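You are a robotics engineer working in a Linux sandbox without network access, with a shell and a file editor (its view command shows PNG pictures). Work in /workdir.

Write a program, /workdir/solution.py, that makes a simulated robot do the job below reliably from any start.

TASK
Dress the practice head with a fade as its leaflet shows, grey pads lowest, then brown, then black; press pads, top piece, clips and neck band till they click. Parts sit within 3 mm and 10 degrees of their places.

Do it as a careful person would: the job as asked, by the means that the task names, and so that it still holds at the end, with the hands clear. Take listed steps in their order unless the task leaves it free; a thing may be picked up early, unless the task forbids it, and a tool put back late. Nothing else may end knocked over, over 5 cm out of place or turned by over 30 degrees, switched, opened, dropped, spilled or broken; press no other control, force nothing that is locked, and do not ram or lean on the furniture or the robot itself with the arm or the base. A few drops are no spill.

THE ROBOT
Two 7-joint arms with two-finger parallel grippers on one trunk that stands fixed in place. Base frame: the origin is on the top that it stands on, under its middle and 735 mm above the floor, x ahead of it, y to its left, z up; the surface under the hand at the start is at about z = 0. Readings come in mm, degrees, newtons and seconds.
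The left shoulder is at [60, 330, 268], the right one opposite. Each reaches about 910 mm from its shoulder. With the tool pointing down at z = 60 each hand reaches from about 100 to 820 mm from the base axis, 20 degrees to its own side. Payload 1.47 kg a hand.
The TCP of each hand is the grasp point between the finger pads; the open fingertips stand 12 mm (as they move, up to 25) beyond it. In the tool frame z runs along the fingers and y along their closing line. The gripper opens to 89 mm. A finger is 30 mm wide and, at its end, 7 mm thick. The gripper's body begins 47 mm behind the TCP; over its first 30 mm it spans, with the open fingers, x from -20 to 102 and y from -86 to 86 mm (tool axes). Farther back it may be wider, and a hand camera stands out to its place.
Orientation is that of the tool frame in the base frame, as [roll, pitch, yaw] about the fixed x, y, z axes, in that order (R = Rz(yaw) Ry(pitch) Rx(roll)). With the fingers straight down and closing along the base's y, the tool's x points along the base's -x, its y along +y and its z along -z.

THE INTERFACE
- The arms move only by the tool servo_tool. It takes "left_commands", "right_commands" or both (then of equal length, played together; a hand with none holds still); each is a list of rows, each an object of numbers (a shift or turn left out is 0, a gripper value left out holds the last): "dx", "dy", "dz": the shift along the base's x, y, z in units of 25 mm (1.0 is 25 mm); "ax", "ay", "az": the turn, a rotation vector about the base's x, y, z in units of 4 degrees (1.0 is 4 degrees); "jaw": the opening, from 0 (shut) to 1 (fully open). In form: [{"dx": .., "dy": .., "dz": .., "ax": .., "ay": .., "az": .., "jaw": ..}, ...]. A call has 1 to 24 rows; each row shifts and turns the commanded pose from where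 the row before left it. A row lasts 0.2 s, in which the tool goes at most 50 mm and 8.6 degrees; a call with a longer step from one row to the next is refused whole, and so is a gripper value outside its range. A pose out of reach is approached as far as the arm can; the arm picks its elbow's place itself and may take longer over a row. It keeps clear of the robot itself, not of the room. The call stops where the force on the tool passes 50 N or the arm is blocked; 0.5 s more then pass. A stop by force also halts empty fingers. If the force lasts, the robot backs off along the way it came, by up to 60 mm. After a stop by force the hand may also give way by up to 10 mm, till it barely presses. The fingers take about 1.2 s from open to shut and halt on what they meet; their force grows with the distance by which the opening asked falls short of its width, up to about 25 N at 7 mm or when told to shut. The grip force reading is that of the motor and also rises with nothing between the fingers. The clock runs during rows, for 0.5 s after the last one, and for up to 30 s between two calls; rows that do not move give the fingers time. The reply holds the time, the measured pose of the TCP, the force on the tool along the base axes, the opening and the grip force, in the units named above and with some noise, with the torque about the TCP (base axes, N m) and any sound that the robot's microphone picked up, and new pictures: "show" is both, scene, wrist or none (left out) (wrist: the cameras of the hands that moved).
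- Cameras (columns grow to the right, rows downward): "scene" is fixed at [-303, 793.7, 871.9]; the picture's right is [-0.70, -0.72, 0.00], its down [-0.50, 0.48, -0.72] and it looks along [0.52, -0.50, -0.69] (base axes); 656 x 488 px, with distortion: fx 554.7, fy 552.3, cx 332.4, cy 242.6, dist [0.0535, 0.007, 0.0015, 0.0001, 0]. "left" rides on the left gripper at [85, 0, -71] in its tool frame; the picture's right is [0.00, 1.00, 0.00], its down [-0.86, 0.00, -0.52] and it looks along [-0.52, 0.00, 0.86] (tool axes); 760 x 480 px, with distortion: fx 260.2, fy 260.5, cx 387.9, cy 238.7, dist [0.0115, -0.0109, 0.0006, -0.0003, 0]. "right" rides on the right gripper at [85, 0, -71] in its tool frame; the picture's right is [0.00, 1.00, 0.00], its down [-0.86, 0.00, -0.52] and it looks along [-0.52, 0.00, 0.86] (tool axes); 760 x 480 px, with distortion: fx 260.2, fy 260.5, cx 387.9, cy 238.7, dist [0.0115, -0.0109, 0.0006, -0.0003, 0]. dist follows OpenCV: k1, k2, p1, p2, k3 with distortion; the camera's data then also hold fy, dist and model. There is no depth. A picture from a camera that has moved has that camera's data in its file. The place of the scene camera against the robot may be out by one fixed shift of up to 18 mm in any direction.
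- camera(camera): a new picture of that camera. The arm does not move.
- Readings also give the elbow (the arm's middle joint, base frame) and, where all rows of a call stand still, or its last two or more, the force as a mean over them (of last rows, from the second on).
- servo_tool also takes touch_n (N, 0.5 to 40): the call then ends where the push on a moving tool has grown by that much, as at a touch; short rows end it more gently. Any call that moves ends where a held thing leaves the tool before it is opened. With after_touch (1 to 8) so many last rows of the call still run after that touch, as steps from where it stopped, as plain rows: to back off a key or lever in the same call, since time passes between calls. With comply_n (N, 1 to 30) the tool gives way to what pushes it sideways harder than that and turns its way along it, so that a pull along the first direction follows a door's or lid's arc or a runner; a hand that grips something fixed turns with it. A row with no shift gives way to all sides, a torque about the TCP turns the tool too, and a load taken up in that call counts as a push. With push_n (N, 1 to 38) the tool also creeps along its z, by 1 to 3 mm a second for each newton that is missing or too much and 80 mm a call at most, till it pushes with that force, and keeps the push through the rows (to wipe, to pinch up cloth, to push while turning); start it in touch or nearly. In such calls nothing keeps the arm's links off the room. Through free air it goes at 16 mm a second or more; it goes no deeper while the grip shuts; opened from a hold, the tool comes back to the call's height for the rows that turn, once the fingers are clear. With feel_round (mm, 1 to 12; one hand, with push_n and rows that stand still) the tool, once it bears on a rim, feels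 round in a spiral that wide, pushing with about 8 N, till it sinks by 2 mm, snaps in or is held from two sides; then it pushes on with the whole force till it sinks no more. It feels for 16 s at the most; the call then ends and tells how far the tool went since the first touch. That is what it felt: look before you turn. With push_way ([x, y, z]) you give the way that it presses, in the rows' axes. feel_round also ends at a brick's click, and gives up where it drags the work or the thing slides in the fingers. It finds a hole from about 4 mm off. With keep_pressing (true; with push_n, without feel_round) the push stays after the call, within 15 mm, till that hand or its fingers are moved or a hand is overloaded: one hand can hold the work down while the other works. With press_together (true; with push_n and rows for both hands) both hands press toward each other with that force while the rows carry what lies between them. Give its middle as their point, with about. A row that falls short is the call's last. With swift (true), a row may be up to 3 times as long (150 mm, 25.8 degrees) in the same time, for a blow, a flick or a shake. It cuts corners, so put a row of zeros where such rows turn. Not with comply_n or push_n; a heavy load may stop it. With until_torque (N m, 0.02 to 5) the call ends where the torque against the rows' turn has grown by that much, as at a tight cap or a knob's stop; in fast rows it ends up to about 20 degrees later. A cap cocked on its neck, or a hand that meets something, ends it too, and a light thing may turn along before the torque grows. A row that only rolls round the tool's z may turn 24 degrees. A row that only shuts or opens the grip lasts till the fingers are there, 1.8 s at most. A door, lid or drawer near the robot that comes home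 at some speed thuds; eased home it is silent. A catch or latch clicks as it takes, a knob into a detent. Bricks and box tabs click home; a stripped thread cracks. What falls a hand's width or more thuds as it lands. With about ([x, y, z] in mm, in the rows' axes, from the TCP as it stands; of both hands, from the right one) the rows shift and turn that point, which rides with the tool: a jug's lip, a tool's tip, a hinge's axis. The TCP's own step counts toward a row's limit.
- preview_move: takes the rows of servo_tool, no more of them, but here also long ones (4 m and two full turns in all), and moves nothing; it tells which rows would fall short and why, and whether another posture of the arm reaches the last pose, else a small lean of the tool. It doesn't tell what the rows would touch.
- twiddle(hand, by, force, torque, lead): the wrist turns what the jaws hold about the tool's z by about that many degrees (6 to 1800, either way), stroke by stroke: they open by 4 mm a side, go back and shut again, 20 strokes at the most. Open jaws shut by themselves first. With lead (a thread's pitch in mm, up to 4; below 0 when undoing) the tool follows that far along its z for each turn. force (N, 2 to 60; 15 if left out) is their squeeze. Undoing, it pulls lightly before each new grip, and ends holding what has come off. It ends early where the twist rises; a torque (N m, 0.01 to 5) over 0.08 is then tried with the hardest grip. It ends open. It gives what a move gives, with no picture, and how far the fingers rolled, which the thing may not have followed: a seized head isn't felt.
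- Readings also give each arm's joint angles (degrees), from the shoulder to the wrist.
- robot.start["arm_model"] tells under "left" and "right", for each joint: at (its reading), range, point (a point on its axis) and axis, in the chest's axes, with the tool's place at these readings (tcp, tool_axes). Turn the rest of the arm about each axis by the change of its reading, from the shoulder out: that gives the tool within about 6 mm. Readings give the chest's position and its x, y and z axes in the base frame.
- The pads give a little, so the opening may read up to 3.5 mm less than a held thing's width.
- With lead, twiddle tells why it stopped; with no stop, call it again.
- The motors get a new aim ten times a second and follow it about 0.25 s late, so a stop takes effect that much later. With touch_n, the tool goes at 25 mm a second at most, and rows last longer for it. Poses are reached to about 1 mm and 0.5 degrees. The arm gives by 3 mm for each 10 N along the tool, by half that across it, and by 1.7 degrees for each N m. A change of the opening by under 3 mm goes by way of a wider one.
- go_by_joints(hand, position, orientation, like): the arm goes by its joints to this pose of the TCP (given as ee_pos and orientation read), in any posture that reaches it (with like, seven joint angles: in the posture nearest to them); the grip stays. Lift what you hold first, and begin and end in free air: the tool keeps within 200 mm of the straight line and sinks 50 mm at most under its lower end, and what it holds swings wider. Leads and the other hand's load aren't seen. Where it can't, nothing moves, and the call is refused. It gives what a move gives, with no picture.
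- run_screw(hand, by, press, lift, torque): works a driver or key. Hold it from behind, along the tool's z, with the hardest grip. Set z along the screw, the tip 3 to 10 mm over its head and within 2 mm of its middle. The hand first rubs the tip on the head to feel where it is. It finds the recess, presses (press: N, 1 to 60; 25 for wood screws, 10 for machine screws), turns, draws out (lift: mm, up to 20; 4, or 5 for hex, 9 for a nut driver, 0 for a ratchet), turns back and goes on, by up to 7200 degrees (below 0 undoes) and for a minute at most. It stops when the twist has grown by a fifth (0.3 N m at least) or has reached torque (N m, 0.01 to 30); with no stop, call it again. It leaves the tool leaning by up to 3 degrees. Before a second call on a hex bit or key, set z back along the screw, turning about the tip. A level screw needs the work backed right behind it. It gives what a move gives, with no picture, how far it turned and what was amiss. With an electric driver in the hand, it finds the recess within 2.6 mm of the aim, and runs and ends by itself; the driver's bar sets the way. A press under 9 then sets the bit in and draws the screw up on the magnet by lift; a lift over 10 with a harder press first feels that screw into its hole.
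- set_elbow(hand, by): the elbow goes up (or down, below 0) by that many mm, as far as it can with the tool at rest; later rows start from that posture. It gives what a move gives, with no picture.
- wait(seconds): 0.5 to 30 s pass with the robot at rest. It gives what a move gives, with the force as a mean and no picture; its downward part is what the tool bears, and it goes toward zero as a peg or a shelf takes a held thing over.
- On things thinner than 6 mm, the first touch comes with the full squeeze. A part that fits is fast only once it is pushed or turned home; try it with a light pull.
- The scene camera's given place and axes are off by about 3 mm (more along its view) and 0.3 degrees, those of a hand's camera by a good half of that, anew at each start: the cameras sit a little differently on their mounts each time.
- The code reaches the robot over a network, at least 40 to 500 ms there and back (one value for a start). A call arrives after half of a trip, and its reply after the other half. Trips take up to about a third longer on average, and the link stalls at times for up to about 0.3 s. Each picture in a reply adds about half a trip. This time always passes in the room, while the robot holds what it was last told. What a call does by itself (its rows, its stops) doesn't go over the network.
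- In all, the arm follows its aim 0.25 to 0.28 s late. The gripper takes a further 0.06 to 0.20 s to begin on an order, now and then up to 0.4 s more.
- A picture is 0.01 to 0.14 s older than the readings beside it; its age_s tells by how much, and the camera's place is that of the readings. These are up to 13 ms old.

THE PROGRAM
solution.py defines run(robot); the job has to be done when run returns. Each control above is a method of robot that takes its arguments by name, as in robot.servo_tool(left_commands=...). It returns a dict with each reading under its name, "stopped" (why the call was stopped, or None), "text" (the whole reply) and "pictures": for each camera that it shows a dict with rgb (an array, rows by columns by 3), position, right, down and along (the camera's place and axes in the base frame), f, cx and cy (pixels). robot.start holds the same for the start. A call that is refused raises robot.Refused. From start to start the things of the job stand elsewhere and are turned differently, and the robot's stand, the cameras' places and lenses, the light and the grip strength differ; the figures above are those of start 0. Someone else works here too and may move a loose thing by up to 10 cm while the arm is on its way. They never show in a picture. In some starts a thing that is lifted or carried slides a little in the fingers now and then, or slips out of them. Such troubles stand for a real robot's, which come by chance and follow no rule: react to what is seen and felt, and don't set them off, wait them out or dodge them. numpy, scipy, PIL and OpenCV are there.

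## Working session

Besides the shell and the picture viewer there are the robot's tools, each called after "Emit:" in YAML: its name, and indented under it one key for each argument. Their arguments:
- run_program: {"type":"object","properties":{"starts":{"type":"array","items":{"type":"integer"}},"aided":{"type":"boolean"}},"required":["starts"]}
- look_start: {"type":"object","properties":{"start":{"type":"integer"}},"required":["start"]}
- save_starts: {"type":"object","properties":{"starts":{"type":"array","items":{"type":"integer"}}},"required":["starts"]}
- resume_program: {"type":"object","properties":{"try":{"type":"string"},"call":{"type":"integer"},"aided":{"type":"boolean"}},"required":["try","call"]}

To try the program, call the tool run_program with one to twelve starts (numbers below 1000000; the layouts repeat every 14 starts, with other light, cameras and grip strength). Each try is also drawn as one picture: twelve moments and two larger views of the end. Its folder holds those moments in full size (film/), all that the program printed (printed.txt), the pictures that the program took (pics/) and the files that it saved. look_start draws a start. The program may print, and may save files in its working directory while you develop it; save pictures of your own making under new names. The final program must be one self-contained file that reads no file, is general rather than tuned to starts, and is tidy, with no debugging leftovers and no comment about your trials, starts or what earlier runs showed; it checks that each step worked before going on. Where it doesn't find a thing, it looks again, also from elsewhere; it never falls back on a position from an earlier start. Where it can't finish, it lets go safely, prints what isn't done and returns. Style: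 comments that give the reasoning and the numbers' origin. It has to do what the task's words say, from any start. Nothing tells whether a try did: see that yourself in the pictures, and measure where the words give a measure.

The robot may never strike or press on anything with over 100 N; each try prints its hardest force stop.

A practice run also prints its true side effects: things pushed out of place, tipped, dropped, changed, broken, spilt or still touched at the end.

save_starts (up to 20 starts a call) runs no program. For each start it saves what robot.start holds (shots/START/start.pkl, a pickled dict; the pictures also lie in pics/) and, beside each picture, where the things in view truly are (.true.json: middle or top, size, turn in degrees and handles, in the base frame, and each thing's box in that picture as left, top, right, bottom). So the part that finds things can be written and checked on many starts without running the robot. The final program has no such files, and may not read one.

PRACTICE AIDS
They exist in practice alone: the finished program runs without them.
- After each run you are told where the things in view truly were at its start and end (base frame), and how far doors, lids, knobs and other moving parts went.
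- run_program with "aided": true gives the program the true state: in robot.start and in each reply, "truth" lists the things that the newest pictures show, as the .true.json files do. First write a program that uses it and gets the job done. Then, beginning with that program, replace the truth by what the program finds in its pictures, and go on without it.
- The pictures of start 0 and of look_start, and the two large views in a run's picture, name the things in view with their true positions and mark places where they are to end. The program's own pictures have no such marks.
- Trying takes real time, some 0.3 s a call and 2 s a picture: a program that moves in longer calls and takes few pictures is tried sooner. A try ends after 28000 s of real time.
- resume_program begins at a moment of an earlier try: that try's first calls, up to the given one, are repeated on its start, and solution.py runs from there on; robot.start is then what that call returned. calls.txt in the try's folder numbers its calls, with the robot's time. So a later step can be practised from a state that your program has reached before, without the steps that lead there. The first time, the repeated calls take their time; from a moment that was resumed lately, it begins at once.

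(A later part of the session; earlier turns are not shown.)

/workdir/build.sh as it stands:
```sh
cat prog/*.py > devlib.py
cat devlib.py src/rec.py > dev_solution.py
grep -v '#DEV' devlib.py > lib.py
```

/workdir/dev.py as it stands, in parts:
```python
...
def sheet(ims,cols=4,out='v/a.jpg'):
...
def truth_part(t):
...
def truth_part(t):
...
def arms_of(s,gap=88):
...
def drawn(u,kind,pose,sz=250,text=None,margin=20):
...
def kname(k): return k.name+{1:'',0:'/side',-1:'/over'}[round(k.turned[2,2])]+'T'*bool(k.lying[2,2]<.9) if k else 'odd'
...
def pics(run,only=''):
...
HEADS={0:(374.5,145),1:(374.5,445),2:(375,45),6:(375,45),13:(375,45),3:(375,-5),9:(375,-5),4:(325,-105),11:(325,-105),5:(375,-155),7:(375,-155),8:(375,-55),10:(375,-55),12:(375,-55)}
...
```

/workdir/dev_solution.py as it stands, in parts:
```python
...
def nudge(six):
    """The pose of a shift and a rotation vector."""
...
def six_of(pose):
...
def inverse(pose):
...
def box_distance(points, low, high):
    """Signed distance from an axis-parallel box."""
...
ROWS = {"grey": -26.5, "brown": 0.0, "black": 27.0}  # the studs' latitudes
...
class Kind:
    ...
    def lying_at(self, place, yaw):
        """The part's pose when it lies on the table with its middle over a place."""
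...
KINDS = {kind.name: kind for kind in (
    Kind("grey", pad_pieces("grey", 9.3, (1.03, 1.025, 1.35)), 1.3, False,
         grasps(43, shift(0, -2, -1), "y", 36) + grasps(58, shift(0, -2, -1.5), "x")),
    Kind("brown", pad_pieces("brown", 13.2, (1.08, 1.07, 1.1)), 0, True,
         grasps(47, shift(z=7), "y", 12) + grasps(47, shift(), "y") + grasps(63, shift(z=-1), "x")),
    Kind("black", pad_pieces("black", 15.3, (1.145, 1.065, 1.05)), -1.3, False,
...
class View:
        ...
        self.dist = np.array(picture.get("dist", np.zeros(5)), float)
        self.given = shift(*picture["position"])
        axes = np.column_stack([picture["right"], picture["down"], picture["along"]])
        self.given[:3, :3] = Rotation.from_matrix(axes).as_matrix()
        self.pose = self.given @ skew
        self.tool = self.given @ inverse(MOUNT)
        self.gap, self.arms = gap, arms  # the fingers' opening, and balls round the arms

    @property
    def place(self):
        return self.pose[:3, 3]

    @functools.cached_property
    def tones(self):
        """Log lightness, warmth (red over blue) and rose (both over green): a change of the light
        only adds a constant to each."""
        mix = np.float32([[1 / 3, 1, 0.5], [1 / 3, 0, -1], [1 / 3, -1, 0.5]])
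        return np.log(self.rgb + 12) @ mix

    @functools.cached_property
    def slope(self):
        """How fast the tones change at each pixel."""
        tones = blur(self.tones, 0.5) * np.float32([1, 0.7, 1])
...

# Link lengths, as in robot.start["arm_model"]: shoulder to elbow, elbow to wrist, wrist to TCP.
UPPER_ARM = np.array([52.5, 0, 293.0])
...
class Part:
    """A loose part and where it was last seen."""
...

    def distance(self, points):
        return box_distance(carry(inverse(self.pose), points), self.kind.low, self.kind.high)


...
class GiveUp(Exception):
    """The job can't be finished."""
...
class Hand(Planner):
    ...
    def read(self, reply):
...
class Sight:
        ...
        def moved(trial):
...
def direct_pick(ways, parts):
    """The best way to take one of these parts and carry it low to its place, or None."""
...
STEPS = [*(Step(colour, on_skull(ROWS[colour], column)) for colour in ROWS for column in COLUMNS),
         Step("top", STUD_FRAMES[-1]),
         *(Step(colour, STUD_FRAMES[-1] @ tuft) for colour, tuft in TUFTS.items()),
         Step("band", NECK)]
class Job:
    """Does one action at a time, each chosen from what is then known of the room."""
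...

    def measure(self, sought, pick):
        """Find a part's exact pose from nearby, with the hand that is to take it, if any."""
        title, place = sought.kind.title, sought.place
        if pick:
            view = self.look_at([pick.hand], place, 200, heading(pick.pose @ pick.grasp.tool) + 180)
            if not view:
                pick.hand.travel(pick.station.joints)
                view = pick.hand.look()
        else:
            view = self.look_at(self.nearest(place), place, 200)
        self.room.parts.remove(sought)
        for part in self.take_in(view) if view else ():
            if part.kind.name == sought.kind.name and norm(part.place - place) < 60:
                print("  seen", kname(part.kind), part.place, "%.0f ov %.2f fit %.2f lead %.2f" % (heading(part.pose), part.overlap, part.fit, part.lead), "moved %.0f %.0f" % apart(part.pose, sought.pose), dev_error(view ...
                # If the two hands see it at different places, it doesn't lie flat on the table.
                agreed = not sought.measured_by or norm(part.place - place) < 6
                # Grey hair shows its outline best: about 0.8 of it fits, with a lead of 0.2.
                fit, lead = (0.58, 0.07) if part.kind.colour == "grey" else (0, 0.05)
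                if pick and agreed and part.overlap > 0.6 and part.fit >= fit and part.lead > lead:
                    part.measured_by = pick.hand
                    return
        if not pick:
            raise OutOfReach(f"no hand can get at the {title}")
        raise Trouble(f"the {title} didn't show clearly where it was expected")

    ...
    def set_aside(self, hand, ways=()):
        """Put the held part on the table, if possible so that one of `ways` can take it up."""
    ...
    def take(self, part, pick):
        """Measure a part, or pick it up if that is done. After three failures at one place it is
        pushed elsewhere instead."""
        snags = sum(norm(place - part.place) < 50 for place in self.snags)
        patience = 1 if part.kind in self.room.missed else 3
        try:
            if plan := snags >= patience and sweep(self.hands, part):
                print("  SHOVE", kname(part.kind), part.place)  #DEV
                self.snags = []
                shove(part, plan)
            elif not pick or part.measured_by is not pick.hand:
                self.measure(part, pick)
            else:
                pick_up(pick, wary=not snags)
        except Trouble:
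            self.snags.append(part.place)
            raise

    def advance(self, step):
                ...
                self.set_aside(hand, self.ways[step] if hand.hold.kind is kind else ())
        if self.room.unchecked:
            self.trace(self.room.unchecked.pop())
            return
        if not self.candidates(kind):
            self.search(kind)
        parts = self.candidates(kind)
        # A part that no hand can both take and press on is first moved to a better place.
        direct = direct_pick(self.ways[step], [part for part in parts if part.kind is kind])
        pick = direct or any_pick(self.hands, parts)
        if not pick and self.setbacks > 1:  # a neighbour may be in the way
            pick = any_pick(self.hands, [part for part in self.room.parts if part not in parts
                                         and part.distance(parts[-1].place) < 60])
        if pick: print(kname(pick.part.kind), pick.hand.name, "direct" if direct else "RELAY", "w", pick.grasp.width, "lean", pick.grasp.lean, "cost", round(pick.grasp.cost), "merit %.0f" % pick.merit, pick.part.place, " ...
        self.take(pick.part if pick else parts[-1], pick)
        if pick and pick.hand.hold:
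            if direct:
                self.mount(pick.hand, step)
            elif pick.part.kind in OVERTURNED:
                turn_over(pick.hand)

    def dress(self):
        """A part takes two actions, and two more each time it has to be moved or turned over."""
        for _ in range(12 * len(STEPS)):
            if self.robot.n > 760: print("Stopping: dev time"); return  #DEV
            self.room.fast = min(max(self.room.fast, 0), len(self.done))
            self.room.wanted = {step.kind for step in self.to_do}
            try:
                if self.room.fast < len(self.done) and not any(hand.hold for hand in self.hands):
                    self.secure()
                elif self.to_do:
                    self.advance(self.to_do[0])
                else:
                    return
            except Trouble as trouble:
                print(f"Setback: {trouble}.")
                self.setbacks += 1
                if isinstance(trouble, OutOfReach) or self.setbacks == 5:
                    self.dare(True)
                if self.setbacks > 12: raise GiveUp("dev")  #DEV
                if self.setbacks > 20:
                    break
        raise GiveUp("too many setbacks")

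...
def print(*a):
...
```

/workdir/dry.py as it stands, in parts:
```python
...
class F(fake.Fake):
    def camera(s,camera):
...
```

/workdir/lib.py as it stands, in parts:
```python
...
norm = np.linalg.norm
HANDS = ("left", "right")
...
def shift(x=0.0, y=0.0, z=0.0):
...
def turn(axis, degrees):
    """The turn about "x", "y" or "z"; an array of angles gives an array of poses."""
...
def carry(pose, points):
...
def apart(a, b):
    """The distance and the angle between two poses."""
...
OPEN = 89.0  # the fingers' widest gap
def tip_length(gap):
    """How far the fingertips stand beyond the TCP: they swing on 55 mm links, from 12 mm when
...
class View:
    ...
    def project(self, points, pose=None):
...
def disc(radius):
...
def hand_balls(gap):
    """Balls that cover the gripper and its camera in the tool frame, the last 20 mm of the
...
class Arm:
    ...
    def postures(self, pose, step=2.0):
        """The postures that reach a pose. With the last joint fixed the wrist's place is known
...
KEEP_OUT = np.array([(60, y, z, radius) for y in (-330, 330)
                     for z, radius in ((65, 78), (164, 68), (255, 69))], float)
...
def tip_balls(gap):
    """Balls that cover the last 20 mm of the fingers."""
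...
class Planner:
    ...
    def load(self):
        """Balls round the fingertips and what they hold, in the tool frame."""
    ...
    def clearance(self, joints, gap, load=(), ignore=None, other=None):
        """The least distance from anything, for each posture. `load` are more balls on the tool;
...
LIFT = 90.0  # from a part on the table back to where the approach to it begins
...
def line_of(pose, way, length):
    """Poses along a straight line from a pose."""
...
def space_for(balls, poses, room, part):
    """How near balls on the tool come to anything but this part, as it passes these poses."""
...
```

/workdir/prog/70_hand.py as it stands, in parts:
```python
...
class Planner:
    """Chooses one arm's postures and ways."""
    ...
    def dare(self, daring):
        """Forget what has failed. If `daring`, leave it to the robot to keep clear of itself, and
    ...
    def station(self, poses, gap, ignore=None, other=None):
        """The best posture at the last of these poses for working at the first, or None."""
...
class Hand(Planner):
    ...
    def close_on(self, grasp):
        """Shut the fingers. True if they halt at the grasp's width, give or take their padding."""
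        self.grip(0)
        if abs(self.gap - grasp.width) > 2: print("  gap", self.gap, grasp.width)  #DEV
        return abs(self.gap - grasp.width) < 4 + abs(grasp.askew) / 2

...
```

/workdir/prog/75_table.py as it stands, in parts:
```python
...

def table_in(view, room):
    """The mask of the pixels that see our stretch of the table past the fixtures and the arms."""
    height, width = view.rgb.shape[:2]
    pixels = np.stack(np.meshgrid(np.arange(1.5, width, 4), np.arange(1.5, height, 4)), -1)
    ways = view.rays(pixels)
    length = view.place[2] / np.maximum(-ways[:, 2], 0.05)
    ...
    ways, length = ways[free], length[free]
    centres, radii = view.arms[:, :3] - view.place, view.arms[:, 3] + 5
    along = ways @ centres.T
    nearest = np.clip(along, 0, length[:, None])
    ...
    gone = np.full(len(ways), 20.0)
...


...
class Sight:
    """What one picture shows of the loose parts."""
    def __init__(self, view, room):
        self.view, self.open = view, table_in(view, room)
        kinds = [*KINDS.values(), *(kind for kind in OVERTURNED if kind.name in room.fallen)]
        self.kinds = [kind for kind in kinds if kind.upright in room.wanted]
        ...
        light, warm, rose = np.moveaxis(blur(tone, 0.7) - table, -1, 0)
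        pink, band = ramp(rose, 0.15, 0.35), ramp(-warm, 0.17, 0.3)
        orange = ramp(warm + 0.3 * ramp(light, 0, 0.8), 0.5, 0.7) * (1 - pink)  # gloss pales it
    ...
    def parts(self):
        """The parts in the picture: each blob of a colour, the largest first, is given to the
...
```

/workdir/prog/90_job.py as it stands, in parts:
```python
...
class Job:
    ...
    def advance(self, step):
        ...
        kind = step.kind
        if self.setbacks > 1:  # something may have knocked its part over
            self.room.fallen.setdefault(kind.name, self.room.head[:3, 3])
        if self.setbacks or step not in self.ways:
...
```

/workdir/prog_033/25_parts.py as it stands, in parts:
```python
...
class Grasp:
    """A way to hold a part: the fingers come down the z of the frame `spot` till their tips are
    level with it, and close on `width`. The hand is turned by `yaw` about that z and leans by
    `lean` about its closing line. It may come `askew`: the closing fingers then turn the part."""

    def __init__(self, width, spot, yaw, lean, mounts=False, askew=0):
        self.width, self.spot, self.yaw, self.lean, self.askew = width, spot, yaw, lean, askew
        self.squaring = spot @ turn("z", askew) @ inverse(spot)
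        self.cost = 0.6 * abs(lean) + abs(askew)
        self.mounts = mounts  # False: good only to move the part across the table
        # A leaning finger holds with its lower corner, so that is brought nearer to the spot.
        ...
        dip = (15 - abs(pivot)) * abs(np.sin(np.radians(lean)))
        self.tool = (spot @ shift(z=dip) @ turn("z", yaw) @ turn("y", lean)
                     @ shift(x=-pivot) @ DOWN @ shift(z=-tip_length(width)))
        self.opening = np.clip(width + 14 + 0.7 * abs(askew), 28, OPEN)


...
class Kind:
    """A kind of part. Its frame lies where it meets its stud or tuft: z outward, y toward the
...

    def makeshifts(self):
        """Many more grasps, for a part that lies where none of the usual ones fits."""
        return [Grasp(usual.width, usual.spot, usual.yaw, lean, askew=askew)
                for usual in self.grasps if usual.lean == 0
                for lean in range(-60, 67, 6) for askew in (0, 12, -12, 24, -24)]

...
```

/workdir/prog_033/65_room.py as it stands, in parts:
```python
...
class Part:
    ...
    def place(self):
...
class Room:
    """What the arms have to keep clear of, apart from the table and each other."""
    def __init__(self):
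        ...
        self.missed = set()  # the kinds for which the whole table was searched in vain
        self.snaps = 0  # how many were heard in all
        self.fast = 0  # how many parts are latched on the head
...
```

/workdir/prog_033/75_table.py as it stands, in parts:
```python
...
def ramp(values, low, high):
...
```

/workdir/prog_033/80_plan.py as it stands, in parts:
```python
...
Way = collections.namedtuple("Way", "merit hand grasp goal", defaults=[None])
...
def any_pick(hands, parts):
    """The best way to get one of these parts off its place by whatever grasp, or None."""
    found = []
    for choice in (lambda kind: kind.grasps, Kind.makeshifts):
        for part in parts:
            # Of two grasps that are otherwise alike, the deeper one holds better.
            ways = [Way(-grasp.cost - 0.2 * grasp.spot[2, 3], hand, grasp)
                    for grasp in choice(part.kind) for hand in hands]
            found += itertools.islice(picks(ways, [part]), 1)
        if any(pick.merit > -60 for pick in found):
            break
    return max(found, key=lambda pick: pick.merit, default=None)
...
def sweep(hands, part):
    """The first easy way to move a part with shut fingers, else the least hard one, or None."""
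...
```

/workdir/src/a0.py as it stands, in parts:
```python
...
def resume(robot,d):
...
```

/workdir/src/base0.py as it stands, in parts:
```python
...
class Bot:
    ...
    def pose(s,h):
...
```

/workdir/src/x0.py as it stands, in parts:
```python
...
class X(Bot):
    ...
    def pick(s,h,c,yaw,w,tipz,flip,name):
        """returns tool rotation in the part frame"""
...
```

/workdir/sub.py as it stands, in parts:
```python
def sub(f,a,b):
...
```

View /workdir/v/a.jpg

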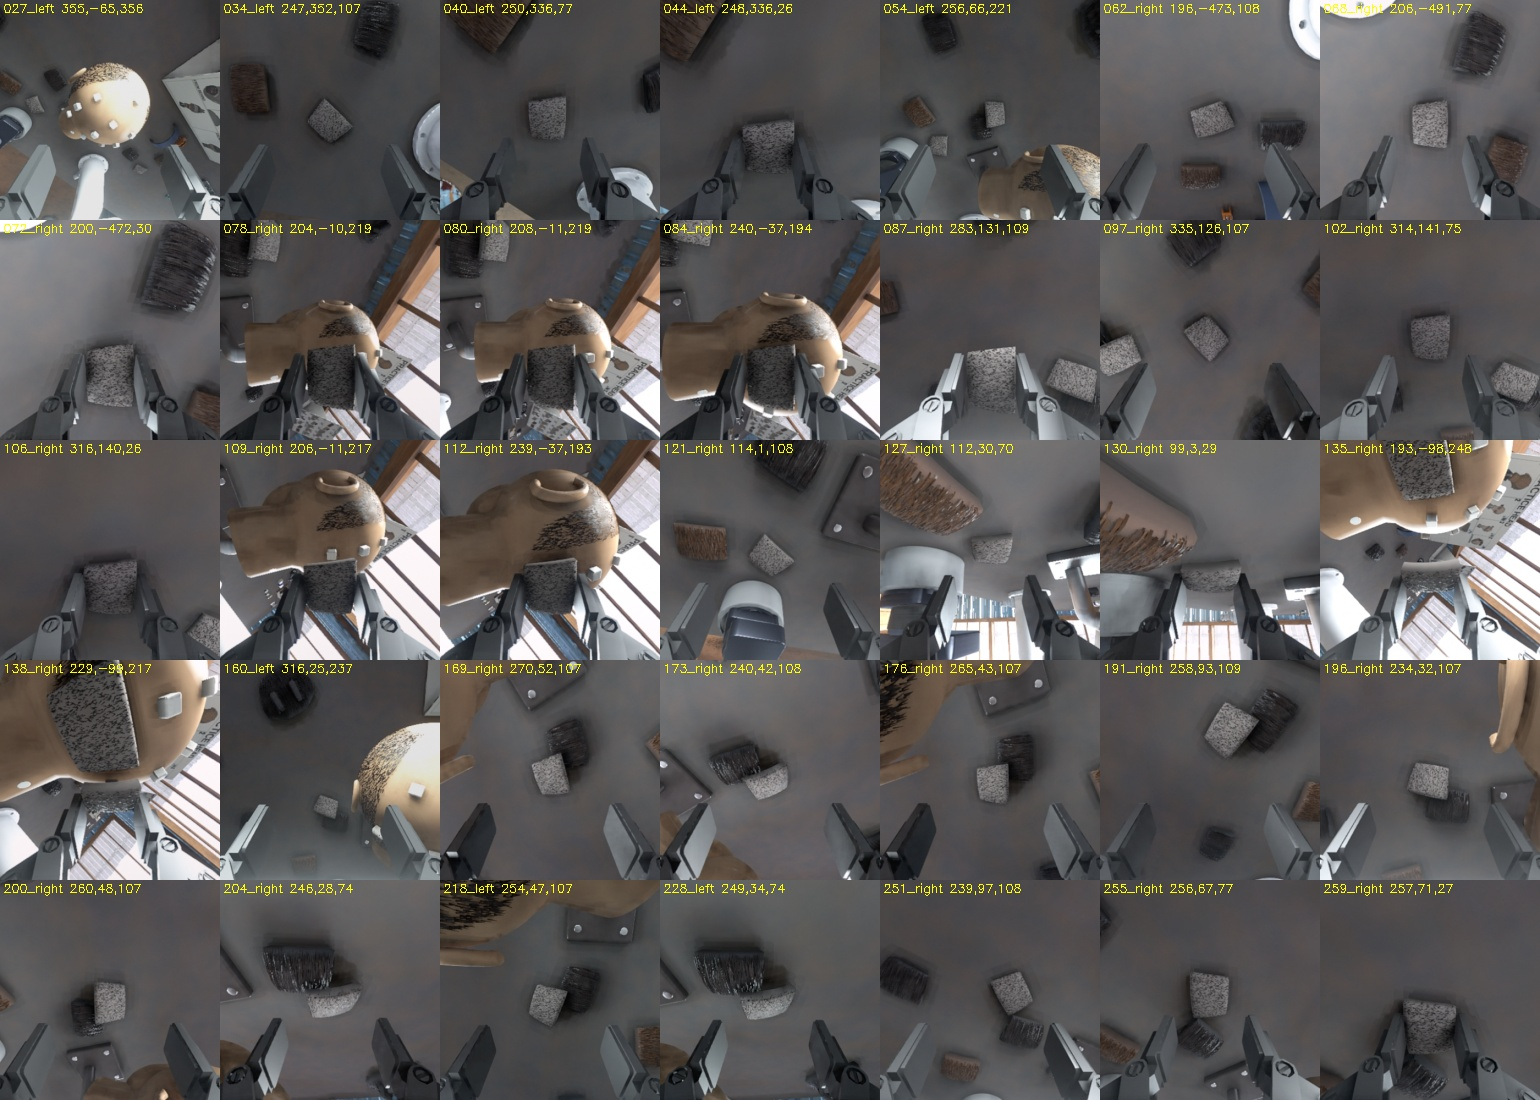

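```bash
cd /workdir && python3 - <<'E'
from sub import sub
sub('prog/75_table.py','''def table_in(view, room):''','''def table_in(view, room, arms):''')
sub('prog/75_table.py','''    centres, radii = view.arms[:, :3] - view.place, view.arms[:, 3] + 5
''','''    centres, radii = arms[:, :3] - view.place, arms[:, 3] + 5
''')
sub('prog/75_table.py','''view, table_in(view, room)
''','''view, table_in(view, room, view.arms)
''')
sub('prog/75_table.py','''        pink, band = ramp(rose''','''        if room.baffled:  # a part may have got onto the white flange of an arm's foot
            feet = (view.arms[:, 2] < 60) & (view.arms[:, 3] > 40)
            white = cv2.morphologyEx(np.uint8(light > 0.3), cv2.MORPH_OPEN, disc(1))
            white = cv2.erode(cv2.dilate(white, disc(6)), disc(4))  # with its bolts
            self.open |= table_in(view, room, view.arms[~feet]) & (white == 0)
        pink, band = ramp(rose''')
sub('prog/65_room.py','''        self.snaps = 0  # how''','''        self.baffled = False  # then parts are looked for in unlikely places too
        self.snaps = 0  # how''')
sub('prog/90_job.py','''        if self.setbacks > 1:  # something may have knocked its part over
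''','''        self.room.baffled = self.setbacks > 1
        if self.room.baffled:  # something may have knocked its part over
''')
E
sh build.sh; cat > t_a.py <<'E'
from dev import *
V=pics('034_start89'); ims=[]; LF=pickle.load(open('leaflets.pkl','rb'))
s=pickle.load(open(f'shots/5/start.pkl','rb')); room=Room(); room.head=shift(*HEADS[5]); room.leaflet=LF[5]; A=arms_of(s); room.fallen={'grey':0}
T=truth_part(dict(name='stubble pad',yaw=-155,centre=(102,-296,7)))
for n,v in V.items():
    p=v.project([[102,-296,7]]); d=norm(v.place-[102,-296,0]); v.arms=np.r_[A[0][:8],A[1][:8]]
    if (p>30).all() and (p<[730,400]).all() and d<370 and int(n[:3])>130 and len(ims)<28:
        out=[]
        for b in (0,1):
            room.baffled=b; S=Sight(v,room); P=[p for p in S.parts() if norm(p.place[:2]-[60,-330])<110]
            out.append(' '.join('%s %.0f %.0f ov %.2f fit %.2f lead %.2f'%(kname(p.kind),*apart(p.pose,T.pose),p.overlap,p.fit,p.lead) for p in P))
        print(n,int(d),out)
        ims.append(drawn(v,*((P[0].kind,P[0].pose) if P else (T.kind,T.pose)),sz=200,margin=70,text=n+'*'*len(P)))
        v.rgb=np.dstack([S.likeness['grey']*255,S.hair*120,S.open*100]).astype(np.float32); ims.append(drawn(v,T.kind,T.pose,sz=200,margin=70,text=' '))
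sheet(ims,8)
E
python3 t_a.py
```

```text
135_left 245 ['', 'black 117 168 ov 0.57 fit 0.90 lead 0.02 grey 7 180 ov 0.76 fit 0.67 lead 0.05']
144_right 360 ['', 'grey 1 82 ov 0.78 fit 0.67 lead 0.27']
150_right 345 ['', 'grey 5 2 ov 0.71 fit 0.77 lead 0.12']
160_right 369 ['', 'grey 3 0 ov 0.73 fit 0.81 lead 0.05']
229_right 360 ['', 'grey 4 164 ov 0.76 fit 0.82 lead 0.00']
256_right 317 ['', 'grey 5 81 ov 0.71 fit 0.60 lead 0.10']
270_right 341 ['', 'grey 1 1 ov 0.76 fit 0.87 lead 0.10']
295_right 346 ['', '']
324_right 366 ['', 'grey 3 1 ov 0.76 fit 0.80 lead 0.06']
452_right 368 ['', 'grey 3 82 ov 0.76 fit 0.68 lead 0.09']
479_right 339 ['', 'grey 5 1 ov 0.76 fit 0.91 lead 0.16']
485_right 345 ['', 'grey 4 165 ov 0.68 fit 0.66 lead 0.01']
493_right 349 ['', 'grey 2 0 ov 0.77 fit 0.85 lead 0.03']
530_right 337 ['', '']
```

View /workdir/v/a.jpg

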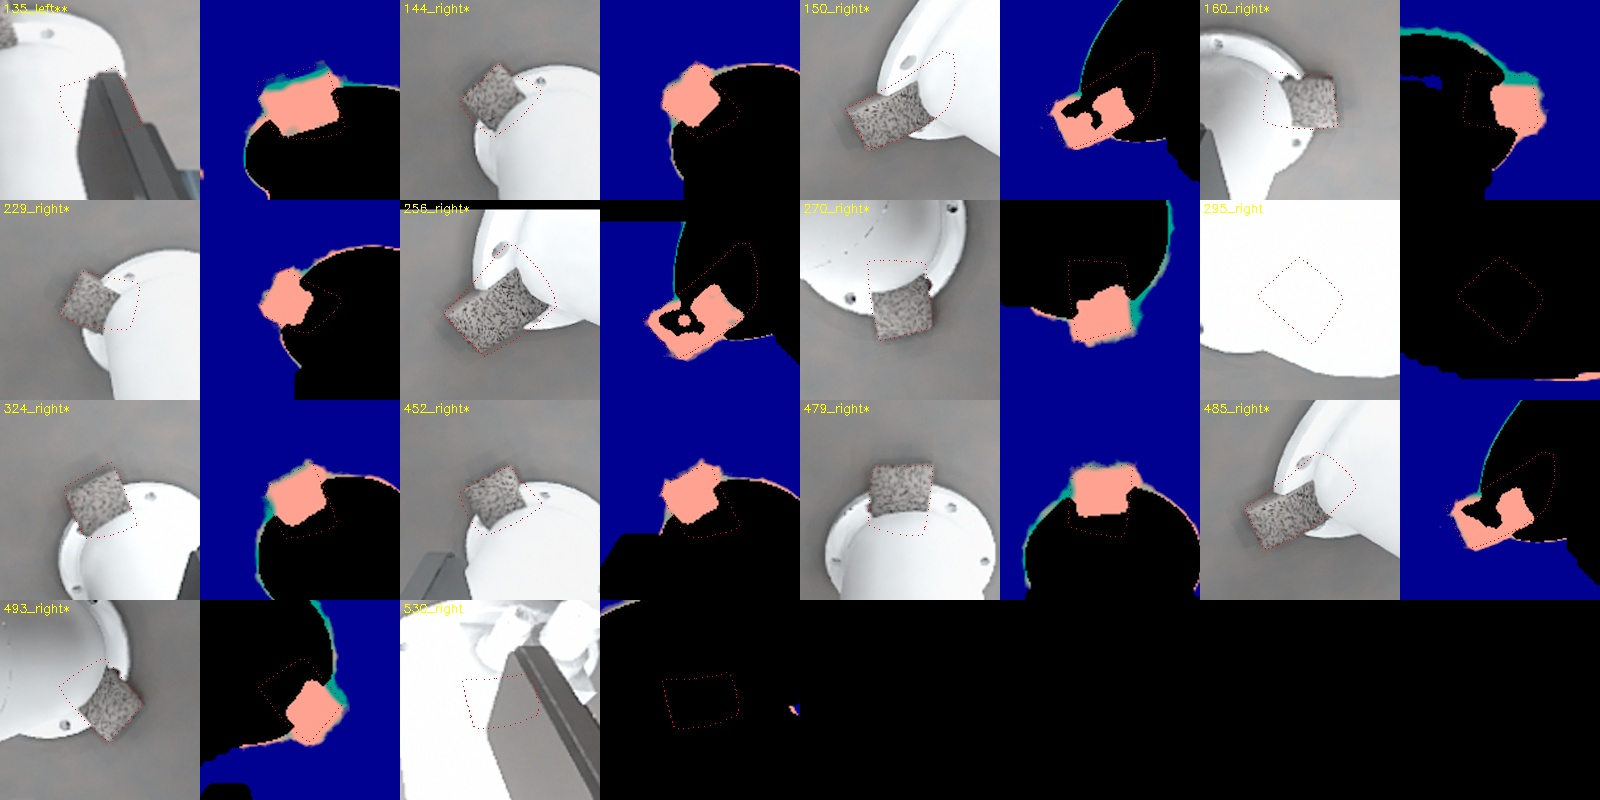

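```bash
cd /workdir && python3 - <<'E'
from sub import sub
sub('prog/25_parts.py','''    def makeshifts(self):
        """Many more grasps, for a part that lies where none of the usual ones fits."""
        return [Grasp(usual.width, usual.spot, usual.yaw, lean, askew=askew)
''','''    def makeshifts(self, short):
        """Many more grasps, for a part that lies where none of the usual ones fits."""
        return [Grasp(usual.width, usual.spot, usual.yaw, lean, askew=askew, short=short)
''')
sub('prog/25_parts.py','''the closing fingers then turn the part."""

    def __init__(self, width, spot, yaw, lean, mounts=False, askew=0):''','''the closing fingers then turn the part.
    And it may stay `short` of the spot, to take the part by its nearer end."""

    def __init__(self, width, spot, yaw, lean, mounts=False, askew=0, short=0):''')
sub('prog/25_parts.py','''        self.cost = 0.6 * abs(lean) + abs(askew)
''','''        self.cost = 0.6 * abs(lean) + abs(askew) + short
        self.play = 4 + abs(askew) / 2 + short / 4  # by which the gap may differ from the width
''')
sub('prog/25_parts.py','''        self.tool = (spot @ shift(z=dip) @ turn("z", yaw) @ turn("y", lean)
''','''        self.tool = (spot @ turn("z", yaw) @ shift(short * np.sign(lean), 0, dip) @ turn("y", lean)
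''')
sub('prog/25_parts.py','''        self.width, self.spot, self.yaw, self.lean, self.askew = width, spot, yaw, lean, askew
''','''        self.width, self.spot, self.yaw, self.lean = width, spot, yaw, lean
        self.askew, self.short = askew, short  #DEV
''')
sub('prog/70_hand.py','''< 4 + abs(grasp.askew) / 2''','''< grasp.play''')
sub('prog/80_plan.py','''    for choice in (lambda kind: kind.grasps, Kind.makeshifts):
        for part in parts:
            # Of two grasps that are otherwise alike, the deeper one holds better.
            ways = [Way(-grasp.cost - 0.2 * grasp.spot[2, 3], hand, grasp)
                    for grasp in choice(part.kind) for hand in hands]
''','''    for short in (None, 0, 12, 22):
        for part in parts:
            choice = part.kind.grasps if short is None else part.kind.makeshifts(short)
            # Of two grasps that are otherwise alike, the deeper one holds better.
            ways = [Way(-grasp.cost - 0.2 * grasp.spot[2, 3], hand, grasp)
                    for grasp in choice for hand in hands]
''')
sub('prog/80_plan.py','''        if any(pick.merit > -60 for pick in found):
''','''        if any(pick.merit > -60 or short is not None for pick in found):
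''')
E
sh build.sh; cat > t_a.py <<'E'
from dev import *
LF=pickle.load(open('leaflets.pkl','rb'))
s=pickle.load(open(f'shots/5/start.pkl','rb')); room=Room(); room.head=shift(*HEADS[5]); room.leaflet=LF[5]
H=[Planner(s,n,room) for n in HANDS]; H[0].other,H[1].other=H[1],H[0]
for h in H: h.joints=h.rest; h.head=room.head; h.gap=88
T=truth_part(dict(name='stubble pad',yaw=-155,centre=(102,-296,7))); room.parts=[T]
for d in (0,1):
    for h in H: h.dare(d)
    t=time.time(); p=any_pick(H,[T]); print(d,time.time()-t,p and (p.hand.name,p.merit,p.grasp.width,p.grasp.lean,p.grasp.askew,p.grasp.short,p.station.joints))
    t=time.time(); p=sweep(H,T); print(time.time()-t,p and (p.hand.name,p.merit,p.manner))
E
python3 t_a.py
```

```text
0 26.299795627593994 None
32.40685725212097 None
1 23.544444799423218 None
32.64461278915405 None
```

```bash
cd /workdir && cat > t_a.py <<'E'
from dev import *
LF=pickle.load(open('leaflets.pkl','rb'))
s=pickle.load(open(f'shots/5/start.pkl','rb')); room=Room(); room.head=shift(*HEADS[5]); room.leaflet=LF[5]
H=[Planner(s,n,room) for n in HANDS]; H[0].other,H[1].other=H[1],H[0]
for h in H: h.joints=h.rest; h.head=room.head; h.gap=88; h.dare(1)
T=truth_part(dict(name='stubble pad',yaw=-155,centre=(102,-296,7))); room.parts=[T]
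for g in T.kind.makeshifts(22):
    tool=T.pose@g.squaring@g.tool
    if g.width!=43 or g.askew or g.lean%12 or norm(tool[:2,3]-[60,-330])<60: continue
    poses=line_of(tool,-tool[:3,2],LIFT); hb=hand_balls(g.opening); fb=np.array([(0,s*g.opening/2,tip_length(g.opening)-10,18) for s in (-1,1)])
    ko=lambda b:(cdist(carry(tool,b[:,:3]),KEEP_OUT[:,:3])-b[:,3:]-KEEP_OUT[:,3]).min()
    o=[]
    for h in H:
        q=h.arm.postures(tool); o.append((len(q),len(q) and round(h.clearance(q,g.opening,(),T).max()), bool(h.station(poses,g.opening,T))))
    print(g.yaw,g.lean,tool[:3,3],'room %.0f %.0f tips %.0f KO hand %.0f fingers %.0f'%(space_for(hb,poses[:1],room,T),space_for(hb,poses,room,T),space_for(tip_balls(g.opening),poses,room,T),ko(hb),ko(fb)),o)
E
python3 t_a.py
```

```text
0 -60 [ 136.11 -279.45   27.92] room -25 -52 tips 44 KO hand 13 fingers -4 [(104, -81, False), (258, -81, False)]
0 -48 [ 132.08 -281.27   30.06] room -4 -25 tips 59 KO hand 6 fingers -7 [(103, -36, False), (272, -36, False)]
0 -36 [ 127.61 -283.33   31.03] room 10 -16 tips 68 KO hand -1 fingers -9 [(99, -5, False), (270, -5, False)]
0 -24 [ 122.9  -285.54   30.78] room 10 5 tips 81 KO hand -9 fingers -11 [(88, -7, False), (169, -7, False)]
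0 -12 [ 121.86 -286.06   29.32] room 19 19 tips 89 KO hand -29 fingers -9 [(85, -25, False), (148, -25, False)]
180 12 [ 121.86 -286.06   29.32] room 55 55 tips 89 KO hand -55 fingers -9 [(85, -62, False), (154, -51, False)]
180 24 [ 122.9  -285.54   30.78] room 37 36 tips 81 KO hand -51 fingers -11 [(88, -47, False), (173, -47, False)]
180 36 [ 127.61 -283.33   31.03] room 20 13 tips 68 KO hand -27 fingers -9 [(99, -23, False), (261, -23, False)]
180 48 [ 132.08 -281.27   30.06] room -4 -19 tips 59 KO hand 3 fingers -7 [(103, -36, False), (258, -36, False)]
180 60 [ 136.11 -279.45   27.92] room -25 -52 tips 44 KO hand 13 fingers -4 [(104, -81, False), (244, -81, False)]
```

```bash
cd /workdir && python3 - <<'E'
from sub import sub
sub('prog/25_parts.py','''        """Many more grasps, for a part that lies where none of the usual ones fits."""
        return [Grasp(usual.width, usual.spot, usual.yaw, lean, askew=askew, short=short)
''','''        """Many more grasps, for a part that lies where none of the usual ones fits. They stay
        short by this share of the way from its middle to its end."""
        half = np.minimum((self.high - self.low) / 2, 30)  # farther out, the band curves away
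        return [Grasp(usual.width, usual.spot, usual.yaw, lean, askew=askew,
                      short=short * half[1 if usual.yaw % 180 else 0])
''')
sub('prog/80_plan.py','(None, 0, 12, 22)','(None, 0, 0.4, 0.75, 1.05)')
E
sh build.sh; sed -i 's/makeshifts(22)/makeshifts(1.05)/' t_a.py; cat >> t_a.py <<'E'
t=time.time(); p=any_pick(H,[T]); print(time.time()-t,p and (p.hand.name,p.merit,p.grasp.width,p.grasp.lean,p.grasp.askew,p.grasp.short,p.station.joints))
E
python3 t_a.py; cat src/rec.py; ls src
```

```text
0 -60 [ 142.76 -276.35   27.92] room -29 -60 tips 40 KO hand 20 fingers 3 [(104, -87, False), (255, -87, False)]
0 -48 [ 138.74 -278.17   30.06] room -8 -31 tips 53 KO hand 13 fingers -0 [(105, -42, False), (273, -42, False)]
0 -36 [ 134.27 -280.23   31.03] room 7 -19 tips 62 KO hand 6 fingers -3 [(98, 1, False), (272, 1, False)]
0 -24 [ 129.56 -282.43   30.78] room 6 2 tips 75 KO hand -2 fingers -5 [(92, -1, False), (180, -1, False)]
0 -12 [ 128.52 -282.95   29.32] room 14 14 tips 82 KO hand -22 fingers -3 [(86, -18, False), (160, -18, False)]
180 12 [ 128.52 -282.95   29.32] room 49 49 tips 82 KO hand -52 fingers -3 [(86, -58, False), (166, -48, False)]
180 24 [ 129.56 -282.43   30.78] room 31 31 tips 75 KO hand -45 fingers -5 [(92, -41, False), (184, -41, False)]
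180 36 [ 134.27 -280.23   31.03] room 15 8 tips 62 KO hand -20 fingers -3 [(98, -16, False), (263, -16, False)]
180 48 [ 138.74 -278.17   30.06] room -8 -26 tips 53 KO hand 10 fingers -0 [(105, -42, False), (259, -42, False)]
180 60 [ 142.76 -276.35   27.92] room -29 -60 tips 40 KO hand 20 fingers 3 [(104, -87, False), (242, -87, False)]
31.421931505203247 None


import pickle,sys,time
np.set_printoptions(precision=1,suppress=True,linewidth=200)
NAMES={'stubble pad':'grey','short hair pad':'brown','long hair pad':'black','top hair piece':'top','orange claw clip':'orange','pink claw clip':'pink','neck band':'band'}
CENTRE={'grey':(0,-1.9,2.4),'brown':(0,0,4.6),'black':(0,1.9,7),'top':(0,17.4,4.6),'orange':(0,0,1.7),'pink':(0,0,1.7),'band':(0,0,-23.6)}
_print=print
def print(*a):
    with open('trace.txt','a') as f: _print(*a,file=f)
    if str(a[0]).startswith(('Setback','Stopping','Not put','The ','A part','CRASH')): _print(*a)
def kname(k): return k.name+{1:'',0:'/side',-1:'/over'}[round(k.turned[2,2])]+'T'*bool(k.lying[2,2]<.9)
def dev_error(view,p):
    T=[t for t in (view.truth or []) if NAMES.get(t['name'])==p.kind.name]
    if not T: return ''
    c=carry(p.pose@p.kind.turned,CENTRE[p.kind.name]); t=min(T,key=lambda t:norm(t['centre']-c))
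    return 'ERR %s %.0f'%(((c-t['centre'])@p.pose[:3,:3])[:2],wrap(heading(p.pose)-t['yaw']))
def st(h,seat,tag):
    if not h.hold: return
    e=six_of(inverse(seat)@h.pose@h.hold.pose)
    print(f'    {tag} p={e[:3]} F={h.force@seat[:3,:3]} gap={h.gap}')
REC=[]
class Recorder:
    def __init__(s,robot): s.robot=robot; s.start=robot.start; s.Refused=robot.Refused; s.log=[]; s.n=0; s.goes=[]; s.meets=[]; REC.append(s)
    def __getattr__(s,name):
        def call(**kw):
            if name=='go_by_joints':
                h=s.job.hands[kw['hand']=='right']; G=dict(hand=h.name,a=h.joints,b=np.array(kw['like'])*h.arm.sign,other=h.other.joints,gap=h.gap,hold=h.hold and h.hold.kind.name,got=None,n=s.n+1); s.goes.append(G)
            try:
                r=getattr(s.robot,name)(**kw); s.n+=1
                if name=='go_by_joints': G.update(got=np.array(r[h.name+'_joint angles'])*h.arm.sign,dt=r['time']-h.time)
                if name=='servo_tool' and 'would meet' in r['text']:
                    h=s.job.hands['right_commands' in kw]; s.meets.append(dict(hand=h.name,q=np.array(r[h.name+'_joint angles'])*h.arm.sign,other=h.other.joints,gap=r[h.name+'_finger_gap'],why=r['text'].split('would meet')[1][:18]))
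            except s.Refused as e: s.n+=1; print('    REFUSED',s.n,name,str(e)[:300],np.round(kw.get('like',0)),np.round(kw.get('position',0))); raise
            ex=' | '.join(x[:200] for x in r.get('text','').split('\n') if x and not x.startswith(('left_','right_','chest','time','left joints','right joints','head pan')) and 'changed by as much as was asked' not in x and x!='heard: snap' and not x.startswith('stops so far'))
            if ex and (name!='camera' or 'heard' in ex): print('    #',s.n,name,ex[:400])
            return r
        return call
    def keep(s,hand,view,reply):
        P=dict(reply['pictures'][hand.name]); f=sys._getframe(2); names=[]
        while f and len(names)<3: names.append(f.f_code.co_name); f=f.f_back
        tag='%03d_%s'%(s.n,names[2] if names[1]=='look_at' else names[1] if s.n else hand.name); room=hand.room
        P.update(name=tag,hand=hand.name,truth=reply.get('truth'),gap=hand.gap,skew=hand.skew,head=room.head,own_head=hand.head,leaflet=room.leaflet,arms=view.arms,parts=[(kname(p.kind),p.pose) for p in room.parts],step=len(s.job.done),fallen=dict(room.fallen),hold=hand.hold and (kname(hand.hold.kind),hand.hold.first,hand.hold.pose,hand.hold.view.tag),joints=[h.joints for h in s.job.hands])
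        cv2.imwrite(tag+'.png',P.pop('rgb')[...,::-1]); s.log.append(P); pickle.dump(s.log,open('log.pkl','wb')); view.truth=reply.get('truth'); view.tag=tag
        return view
_run=run
def run(robot):
    try: _run(robot)
    except Exception:
        import traceback; print('CRASH',traceback.format_exc()[-1200:])
    pickle.dump((REC[-1].goes,REC[-1].meets),open('goes.pkl','wb'))
a0.py
a1.py
a2.py
bandonly.py
base0.py
drop.py
drop2.py
drop3.py
e1.py
e2.py
e3.py
e4.py
e5.py
kin0.py
rec.py
selfc.py
x0.py
```

```bash
cd /workdir && python3 - <<'E'
from sub import sub
sub('prog/25_parts.py','''0.7 * abs(askew), 28, OPEN)''','''0.7 * (abs(askew) + short), 28, OPEN)''')
E
sh build.sh; sed -i 's/g.lean%12/g.yaw or not -40<g.lean<-10/' t_a.py; python3 t_a.py; cat src/drop3.py | head -60
```

```text
0 -36 [ 134.27 -280.23   31.03] room 7 -19 tips 62 KO hand 10 fingers 0 [(98, 4, False), (272, 4, False)]
0 -30 [ 131.93 -281.32   31.06] room 5 -8 tips 68 KO hand 6 fingers -1 [(94, 3, False), (240, 3, False)]
0 -24 [ 129.56 -282.43   30.78] room 6 2 tips 76 KO hand -2 fingers -3 [(92, 1, True), (180, 1, True)]
0 -18 [ 128.72 -282.84   30.19] room 9 9 tips 81 KO hand -13 fingers -3 [(86, -9, False), (168, -9, False)]
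0 -12 [ 128.52 -282.95   29.32] room 14 14 tips 81 KO hand -22 fingers -2 [(86, -18, False), (160, -18, False)]
31.65216898918152 ('left', np.float64(-85.72833389841563), 43, -24, 0, np.float64(29.346856305667576), array([  65.24,  -44.38, -124.48,   95.23,  -65.09,   70.93,  -62.07]))

RNG=np.random.default_rng(); DROPPED=set()
def drop(hand,where):
    DROPPED.add(len(hand.robot.job.done))
    print('The test drops the',hand.hold.kind.title,where,'at',hand.pose[:3,3].round(),'tilt %.0f'%np.degrees(np.arccos((hand.pose@hand.hold.pose)[2,2])),'call',hand.robot.n)
    hand.grip(hand.gap+6); hand.grip(0); hand.check_hold()
def due(hand,p): return hand.hold and len(hand.robot.job.done) not in DROPPED and RNG.random()<p
_bring=Hand.bring
def bring(self,station):
    if due(self,PWAY):
        self.other.park(); haul=self.haul(self.here,station,self.gap,self.load())
        if haul:
            P=haul.postures[:RNG.integers(1,len(haul.postures))]
            all(self.go(stop) for stop in self.straightened(P)); drop(self,'on the way')
    _bring(self,station)
Hand.bring=bring
_move=Hand.move
def move(self,*stages,**kw):
    if sys._getframe(1).f_code.co_name=='set_on' and len(stages)==2 and stages[1][1]==15 and due(self,{4:.3,7:.5,12:.5}.get(len(self.robot.job.done),PHEAD)):
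        a,b=stages[0][0],stages[1][0]; _move(self,(shift(*(b-a)[:3,3]*RNG.uniform(0,2.2))@a,15)); drop(self,'over the head')
    return _move(self,*stages,**kw)
Hand.move=move
_dress=Job.dress
def dress(self):
    while True:
        try: return _dress(self)
        except GiveUp as e:
            step=self.to_do[0]; print('The test SKIPS',step.kind.title,e); self.done.append(step); self.room.fast+=1
            self.setbacks,self.searches,self.snags,self.room.missed=0,0,[],set(); self.dare(False)
Job.dress=dress
```

```bash
cd /workdir && python3 - <<'E'
from sub import sub
sub('prog/65_room.py','''    def distance(self, points):
        return box_distance(carry(inverse(self.pose), points), self.kind.low''','''    @property
    def ambiguous(self):
        """Whether it may lie another way round. Grey hair shows best, with a lead of about 0.2."""
        return self.lead < (0.07 if self.kind.colour == "grey" else 0.05)

    def distance(self, points):
        return box_distance(carry(inverse(self.pose), points), self.kind.low''')
sub('prog/90_job.py','''    def measure(self, sought, pick):
        """Find a part's exact pose from nearby, with the hand that is to take it, if any."""
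''','''    def measure(self, sought, pick, lenient):
        """Find a part's exact pose from nearby, with the hand that is to take it, if any. If
        `lenient`, it may stay open which way round a pad lies: it can still be moved."""
''')
sub('prog/90_job.py','''                # Grey hair shows its outline best: about 0.8 of it fits, with a lead of 0.2.
                fit, lead = (0.58, 0.07) if part.kind.colour == "grey" else (0, 0.05)
                if pick and agreed and part.overlap > 0.6 and part.fit >= fit and part.lead > lead:
''','''                # Of a grey pad that lies flat, about 0.8 of the outline fits.
                fits = part.overlap > 0.6 and (part.fit > 0.58 or part.kind.colour != "grey")
                known = not part.ambiguous or lenient and part.kind.name in ROWS
                if pick and agreed and fits and known:
''')
sub('prog/90_job.py','''self.measure(part, pick)''','''self.measure(part, pick, lenient=snags > 1)''')
sub('prog/90_job.py','''        direct = direct_pick(self.ways[step], [part for part in parts if part.kind is kind])
''','''        direct = direct_pick(self.ways[step], [part for part in parts if part.kind is kind
                                               and not (part.measured_by and part.ambiguous)])
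''')
sub('prog/90_job.py','''"lean", pick.grasp.lean,''','''"lean", pick.grasp.lean, "short", round(pick.grasp.short),''')
import pickle
s=pickle.load(open('shots/5/start.pkl','rb'))
open('src/resume.py','w').write('''
ARM_MODEL=%r
class Shim:
    def __init__(s,robot):
        s.r=robot; s.Refused=robot.Refused; a=robot.camera(camera='left'); b=robot.camera(camera='right')
        s.start={**robot.start,'arm_model':ARM_MODEL,'pictures':{**a['pictures'],**b['pictures']}}
    def __getattr__(s,n): return getattr(s.r,n)
_run2=run
def run(robot): _run2(Shim(robot))
def survey(self):
    self.room.head=shift(*HEAD); self.room.leaflet=nudge(LEAF)
    for h in self.hands: h.head=self.room.head
    self.done=STEPS[:NDONE]; self.room.fast=NDONE; self.room.wanted={s.kind for s in self.to_do}
    self.room.parts=[Part(KINDS[n],KINDS[n].lying_at(np.array([x,y]),a),.5) for n,x,y,a in PARTS]
    self.setbacks=2
Job.survey=survey
def mount(self,hand,step): self.set_aside(hand); raise GiveUp('test: would mount now')
Job.mount=mount
'''%({h:{k:(v.tolist() if hasattr(v,'tolist') else v) for k,v in m.items()} for h,m in s['arm_model'].items() if h in('left','right')},))
E
sh build.sh; python3 - <<'E'
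from dev import *
LF=pickle.load(open('leaflets.pkl','rb'))
src=open('dev_solution.py').read().replace('if self.setbacks > 12: raise','if self.setbacks > 10: raise')+open('src/resume.py').read()+f'''
HEAD=(374.5,-155); LEAF={six_of(LF[5]).tolist()}; NDONE=2
PARTS=[('grey',160,-283,-157),('brown',88,94,145),('brown',282,67,158),('brown',330,-543,-55),('black',241,231,-74),('black',370,110,-79),('black',354,-426,-65),('top',578,-29,-92),('orange',256,-473,132),('pink',337,-265,129),('band',149,-519,127)]
'''
open('solution.py','w').write(src)
E
python3 -c "import solution"
```

```text
(no output)
```

Emit:
resume_program:
  try: "034_start89"
  call: 109
  aided: true

```text
start 89: the program ran to its end; ended at 832 s after 82 calls; force stops 0; side effects: none; picture: runs/039_start89/film.png
truly, at the start (base frame, mm): stubble pad middle [160.0, -283.0, 7.0], turned -157.0 degrees; stubble pad middle [467.0, 173.0, 7.0], turned -76.0 degrees; stubble pad middle [119.0, -113.0, 7.0], turned 107.0 degrees; short hair pad middle [88.0, 94.0, 10.0], turned 145.0 degrees; short hair pad middle [282.0, 67.0, 10.0], turned 158.0 degrees; short hair pad middle [330.0, -543.0, 10.0], turned -55.0 degrees; long hair pad middle [241.0, 231.0, 11.0], turned -74.0 degrees; long hair pad middle [370.0, 110.0, 11.0], turned -79.0 degrees; long hair pad middle [354.0, -426.0, 11.0], turned -65.0 degrees; top hair piece middle [578.0, -29.0, 24.0], turned -92.0 degrees; orange claw clip middle [256.0, -473.0, 15.0], turned 132.0 degrees; pink claw clip middle [337.0, -265.0, 15.0], turned 129.0 degrees; neck band middle [149.0, -519.0, 28.0], turned 127.0 degrees
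truly, at the end (base frame, mm): stubble pad middle [102.0, -296.0, 7.0], turned -155.0 degrees; stubble pad middle [304.0, -155.0, 194.0], turned -90.0 degrees; short hair pad middle [88.0, 94.0, 10.0], turned 145.0 degrees; short hair pad middle [282.0, 67.0, 10.0], turned 158.0 degrees; short hair pad middle [330.0, -543.0, 10.0], turned -55.0 degrees; long hair pad middle [241.0, 231.0, 11.0], turned -74.0 degrees; long hair pad middle [354.0, -426.0, 11.0], turned -65.0 degrees; orange claw clip middle [256.0, -473.0, 15.0], turned 132.0 degrees; pink claw clip middle [337.0, -265.0, 15.0], turned 129.0 degrees; neck band middle [149.0, -519.0, 28.0], turned 127.0 degrees
Setback: the grey pad didn't show clearly where it was expected.
Setback: no hand can get at the grey pad.
Setback: no hand can get at the grey pad.
Setback: no hand can get at the grey pad.
Setback: no hand can get at the grey pad.
Setback: no hand can get at the grey pad.
Setback: no hand can get at the grey pad.
Setback: no hand can get at the grey pad.
Setback: no hand can get at the grey pad.
Stopping: dev.
Not put on: grey pad, brown pad, brown pad, brown pad, black pad, black pad, black pad, top piece, orange clip, pink clip, neck band.
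```

```bash
cd /workdir && cp lib.py solution.py; cat runs/039_start89/trace.txt | cut -c1-220
```

```text
grey left RELAY w 43 lean -18 short 0 cost 23 merit -59 [ 160.  -283.     7.6] t 267.3 call 0
Setback: the grey pad didn't show clearly where it was expected.
Setback: no hand can get at the grey pad.
Setback: no hand can get at the grey pad.
Setback: no hand can get at the grey pad.
grey left RELAY w 43 lean -36 short 29 cost 75 merit -120 [ 102.6 -304.3    7.6] t 384.8 call 15
  seen grey [ 100.6 -298.4    7.6] -156 ov 0.73 fit 0.85 lead 0.12 moved 6 12 ERR [2.3 1.4] -1 021_measure
grey right RELAY w 43 lean -42 short 29 cost 67 merit -131 [ 100.6 -298.4    7.6] t 428.4 call 21
  seen grey [  99.8 -297.9    7.6] -155 ov 0.70 fit 0.87 lead 0.16 moved 1 0 ERR [2.8 0.6] -0 028_measure
Setback: no hand can get at the grey pad.
grey left RELAY w 58 lean -24 short 22 cost 48 merit -89 [ 108.8 -296.2    7.6] t 510.4 call 34
  seen grey [ 100.8 -299.     7.6] -156 ov 0.79 fit 0.71 lead 0.19 moved 7 81 ERR [2.3 2. ] -1 041_measure
grey right RELAY w 43 lean -42 short 29 cost 67 merit -131 [ 100.8 -299.     7.6] t 555.9 call 41
POSTURE [-60.  -54.6  80.1 152.8  36.5  95.4 -36.3] [-61.1 -59.5  80.6 152.4  38.5  98.3 -39.6]
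  seen grey [ 100.  -297.4    7.6] -155 ov 0.70 fit 0.84 lead 0.13 moved 2 0 ERR [2.4 0.1] -0 048_measure
Setback: no hand can get at the grey pad.
grey left RELAY w 43 lean -24 short 29 cost 44 merit -84 [ 104.3 -298.     7.6] t 636.2 call 56
  seen grey [ 101.2 -299.4    7.6] -155 ov 0.78 fit 0.65 lead 0.08 moved 3 1 ERR [2.2 2.5] -0 064_measure
grey right RELAY w 43 lean -42 short 29 cost 67 merit -130 [ 101.2 -299.4    7.6] t 682.7 call 64
POSTURE [-59.5 -54.3  79.7 153.   36.3  95.  -36.4] [-60.9 -59.2  80.6 152.3  38.3  98.1 -39.5]
  seen grey [  99.9 -297.6    7.6] -156 ov 0.71 fit 0.84 lead 0.10 moved 2 0 ERR [2.6 0.4] -1 070_measure
Setback: no hand can get at the grey pad.
Setback: no hand can get at the grey pad.
Setback: no hand can get at the grey pad.
Stopping: dev.
Not put on: grey pad, brown pad, brown pad, brown pad, black pad, black pad, black pad, top piece, orange clip, pink clip, neck band.
```

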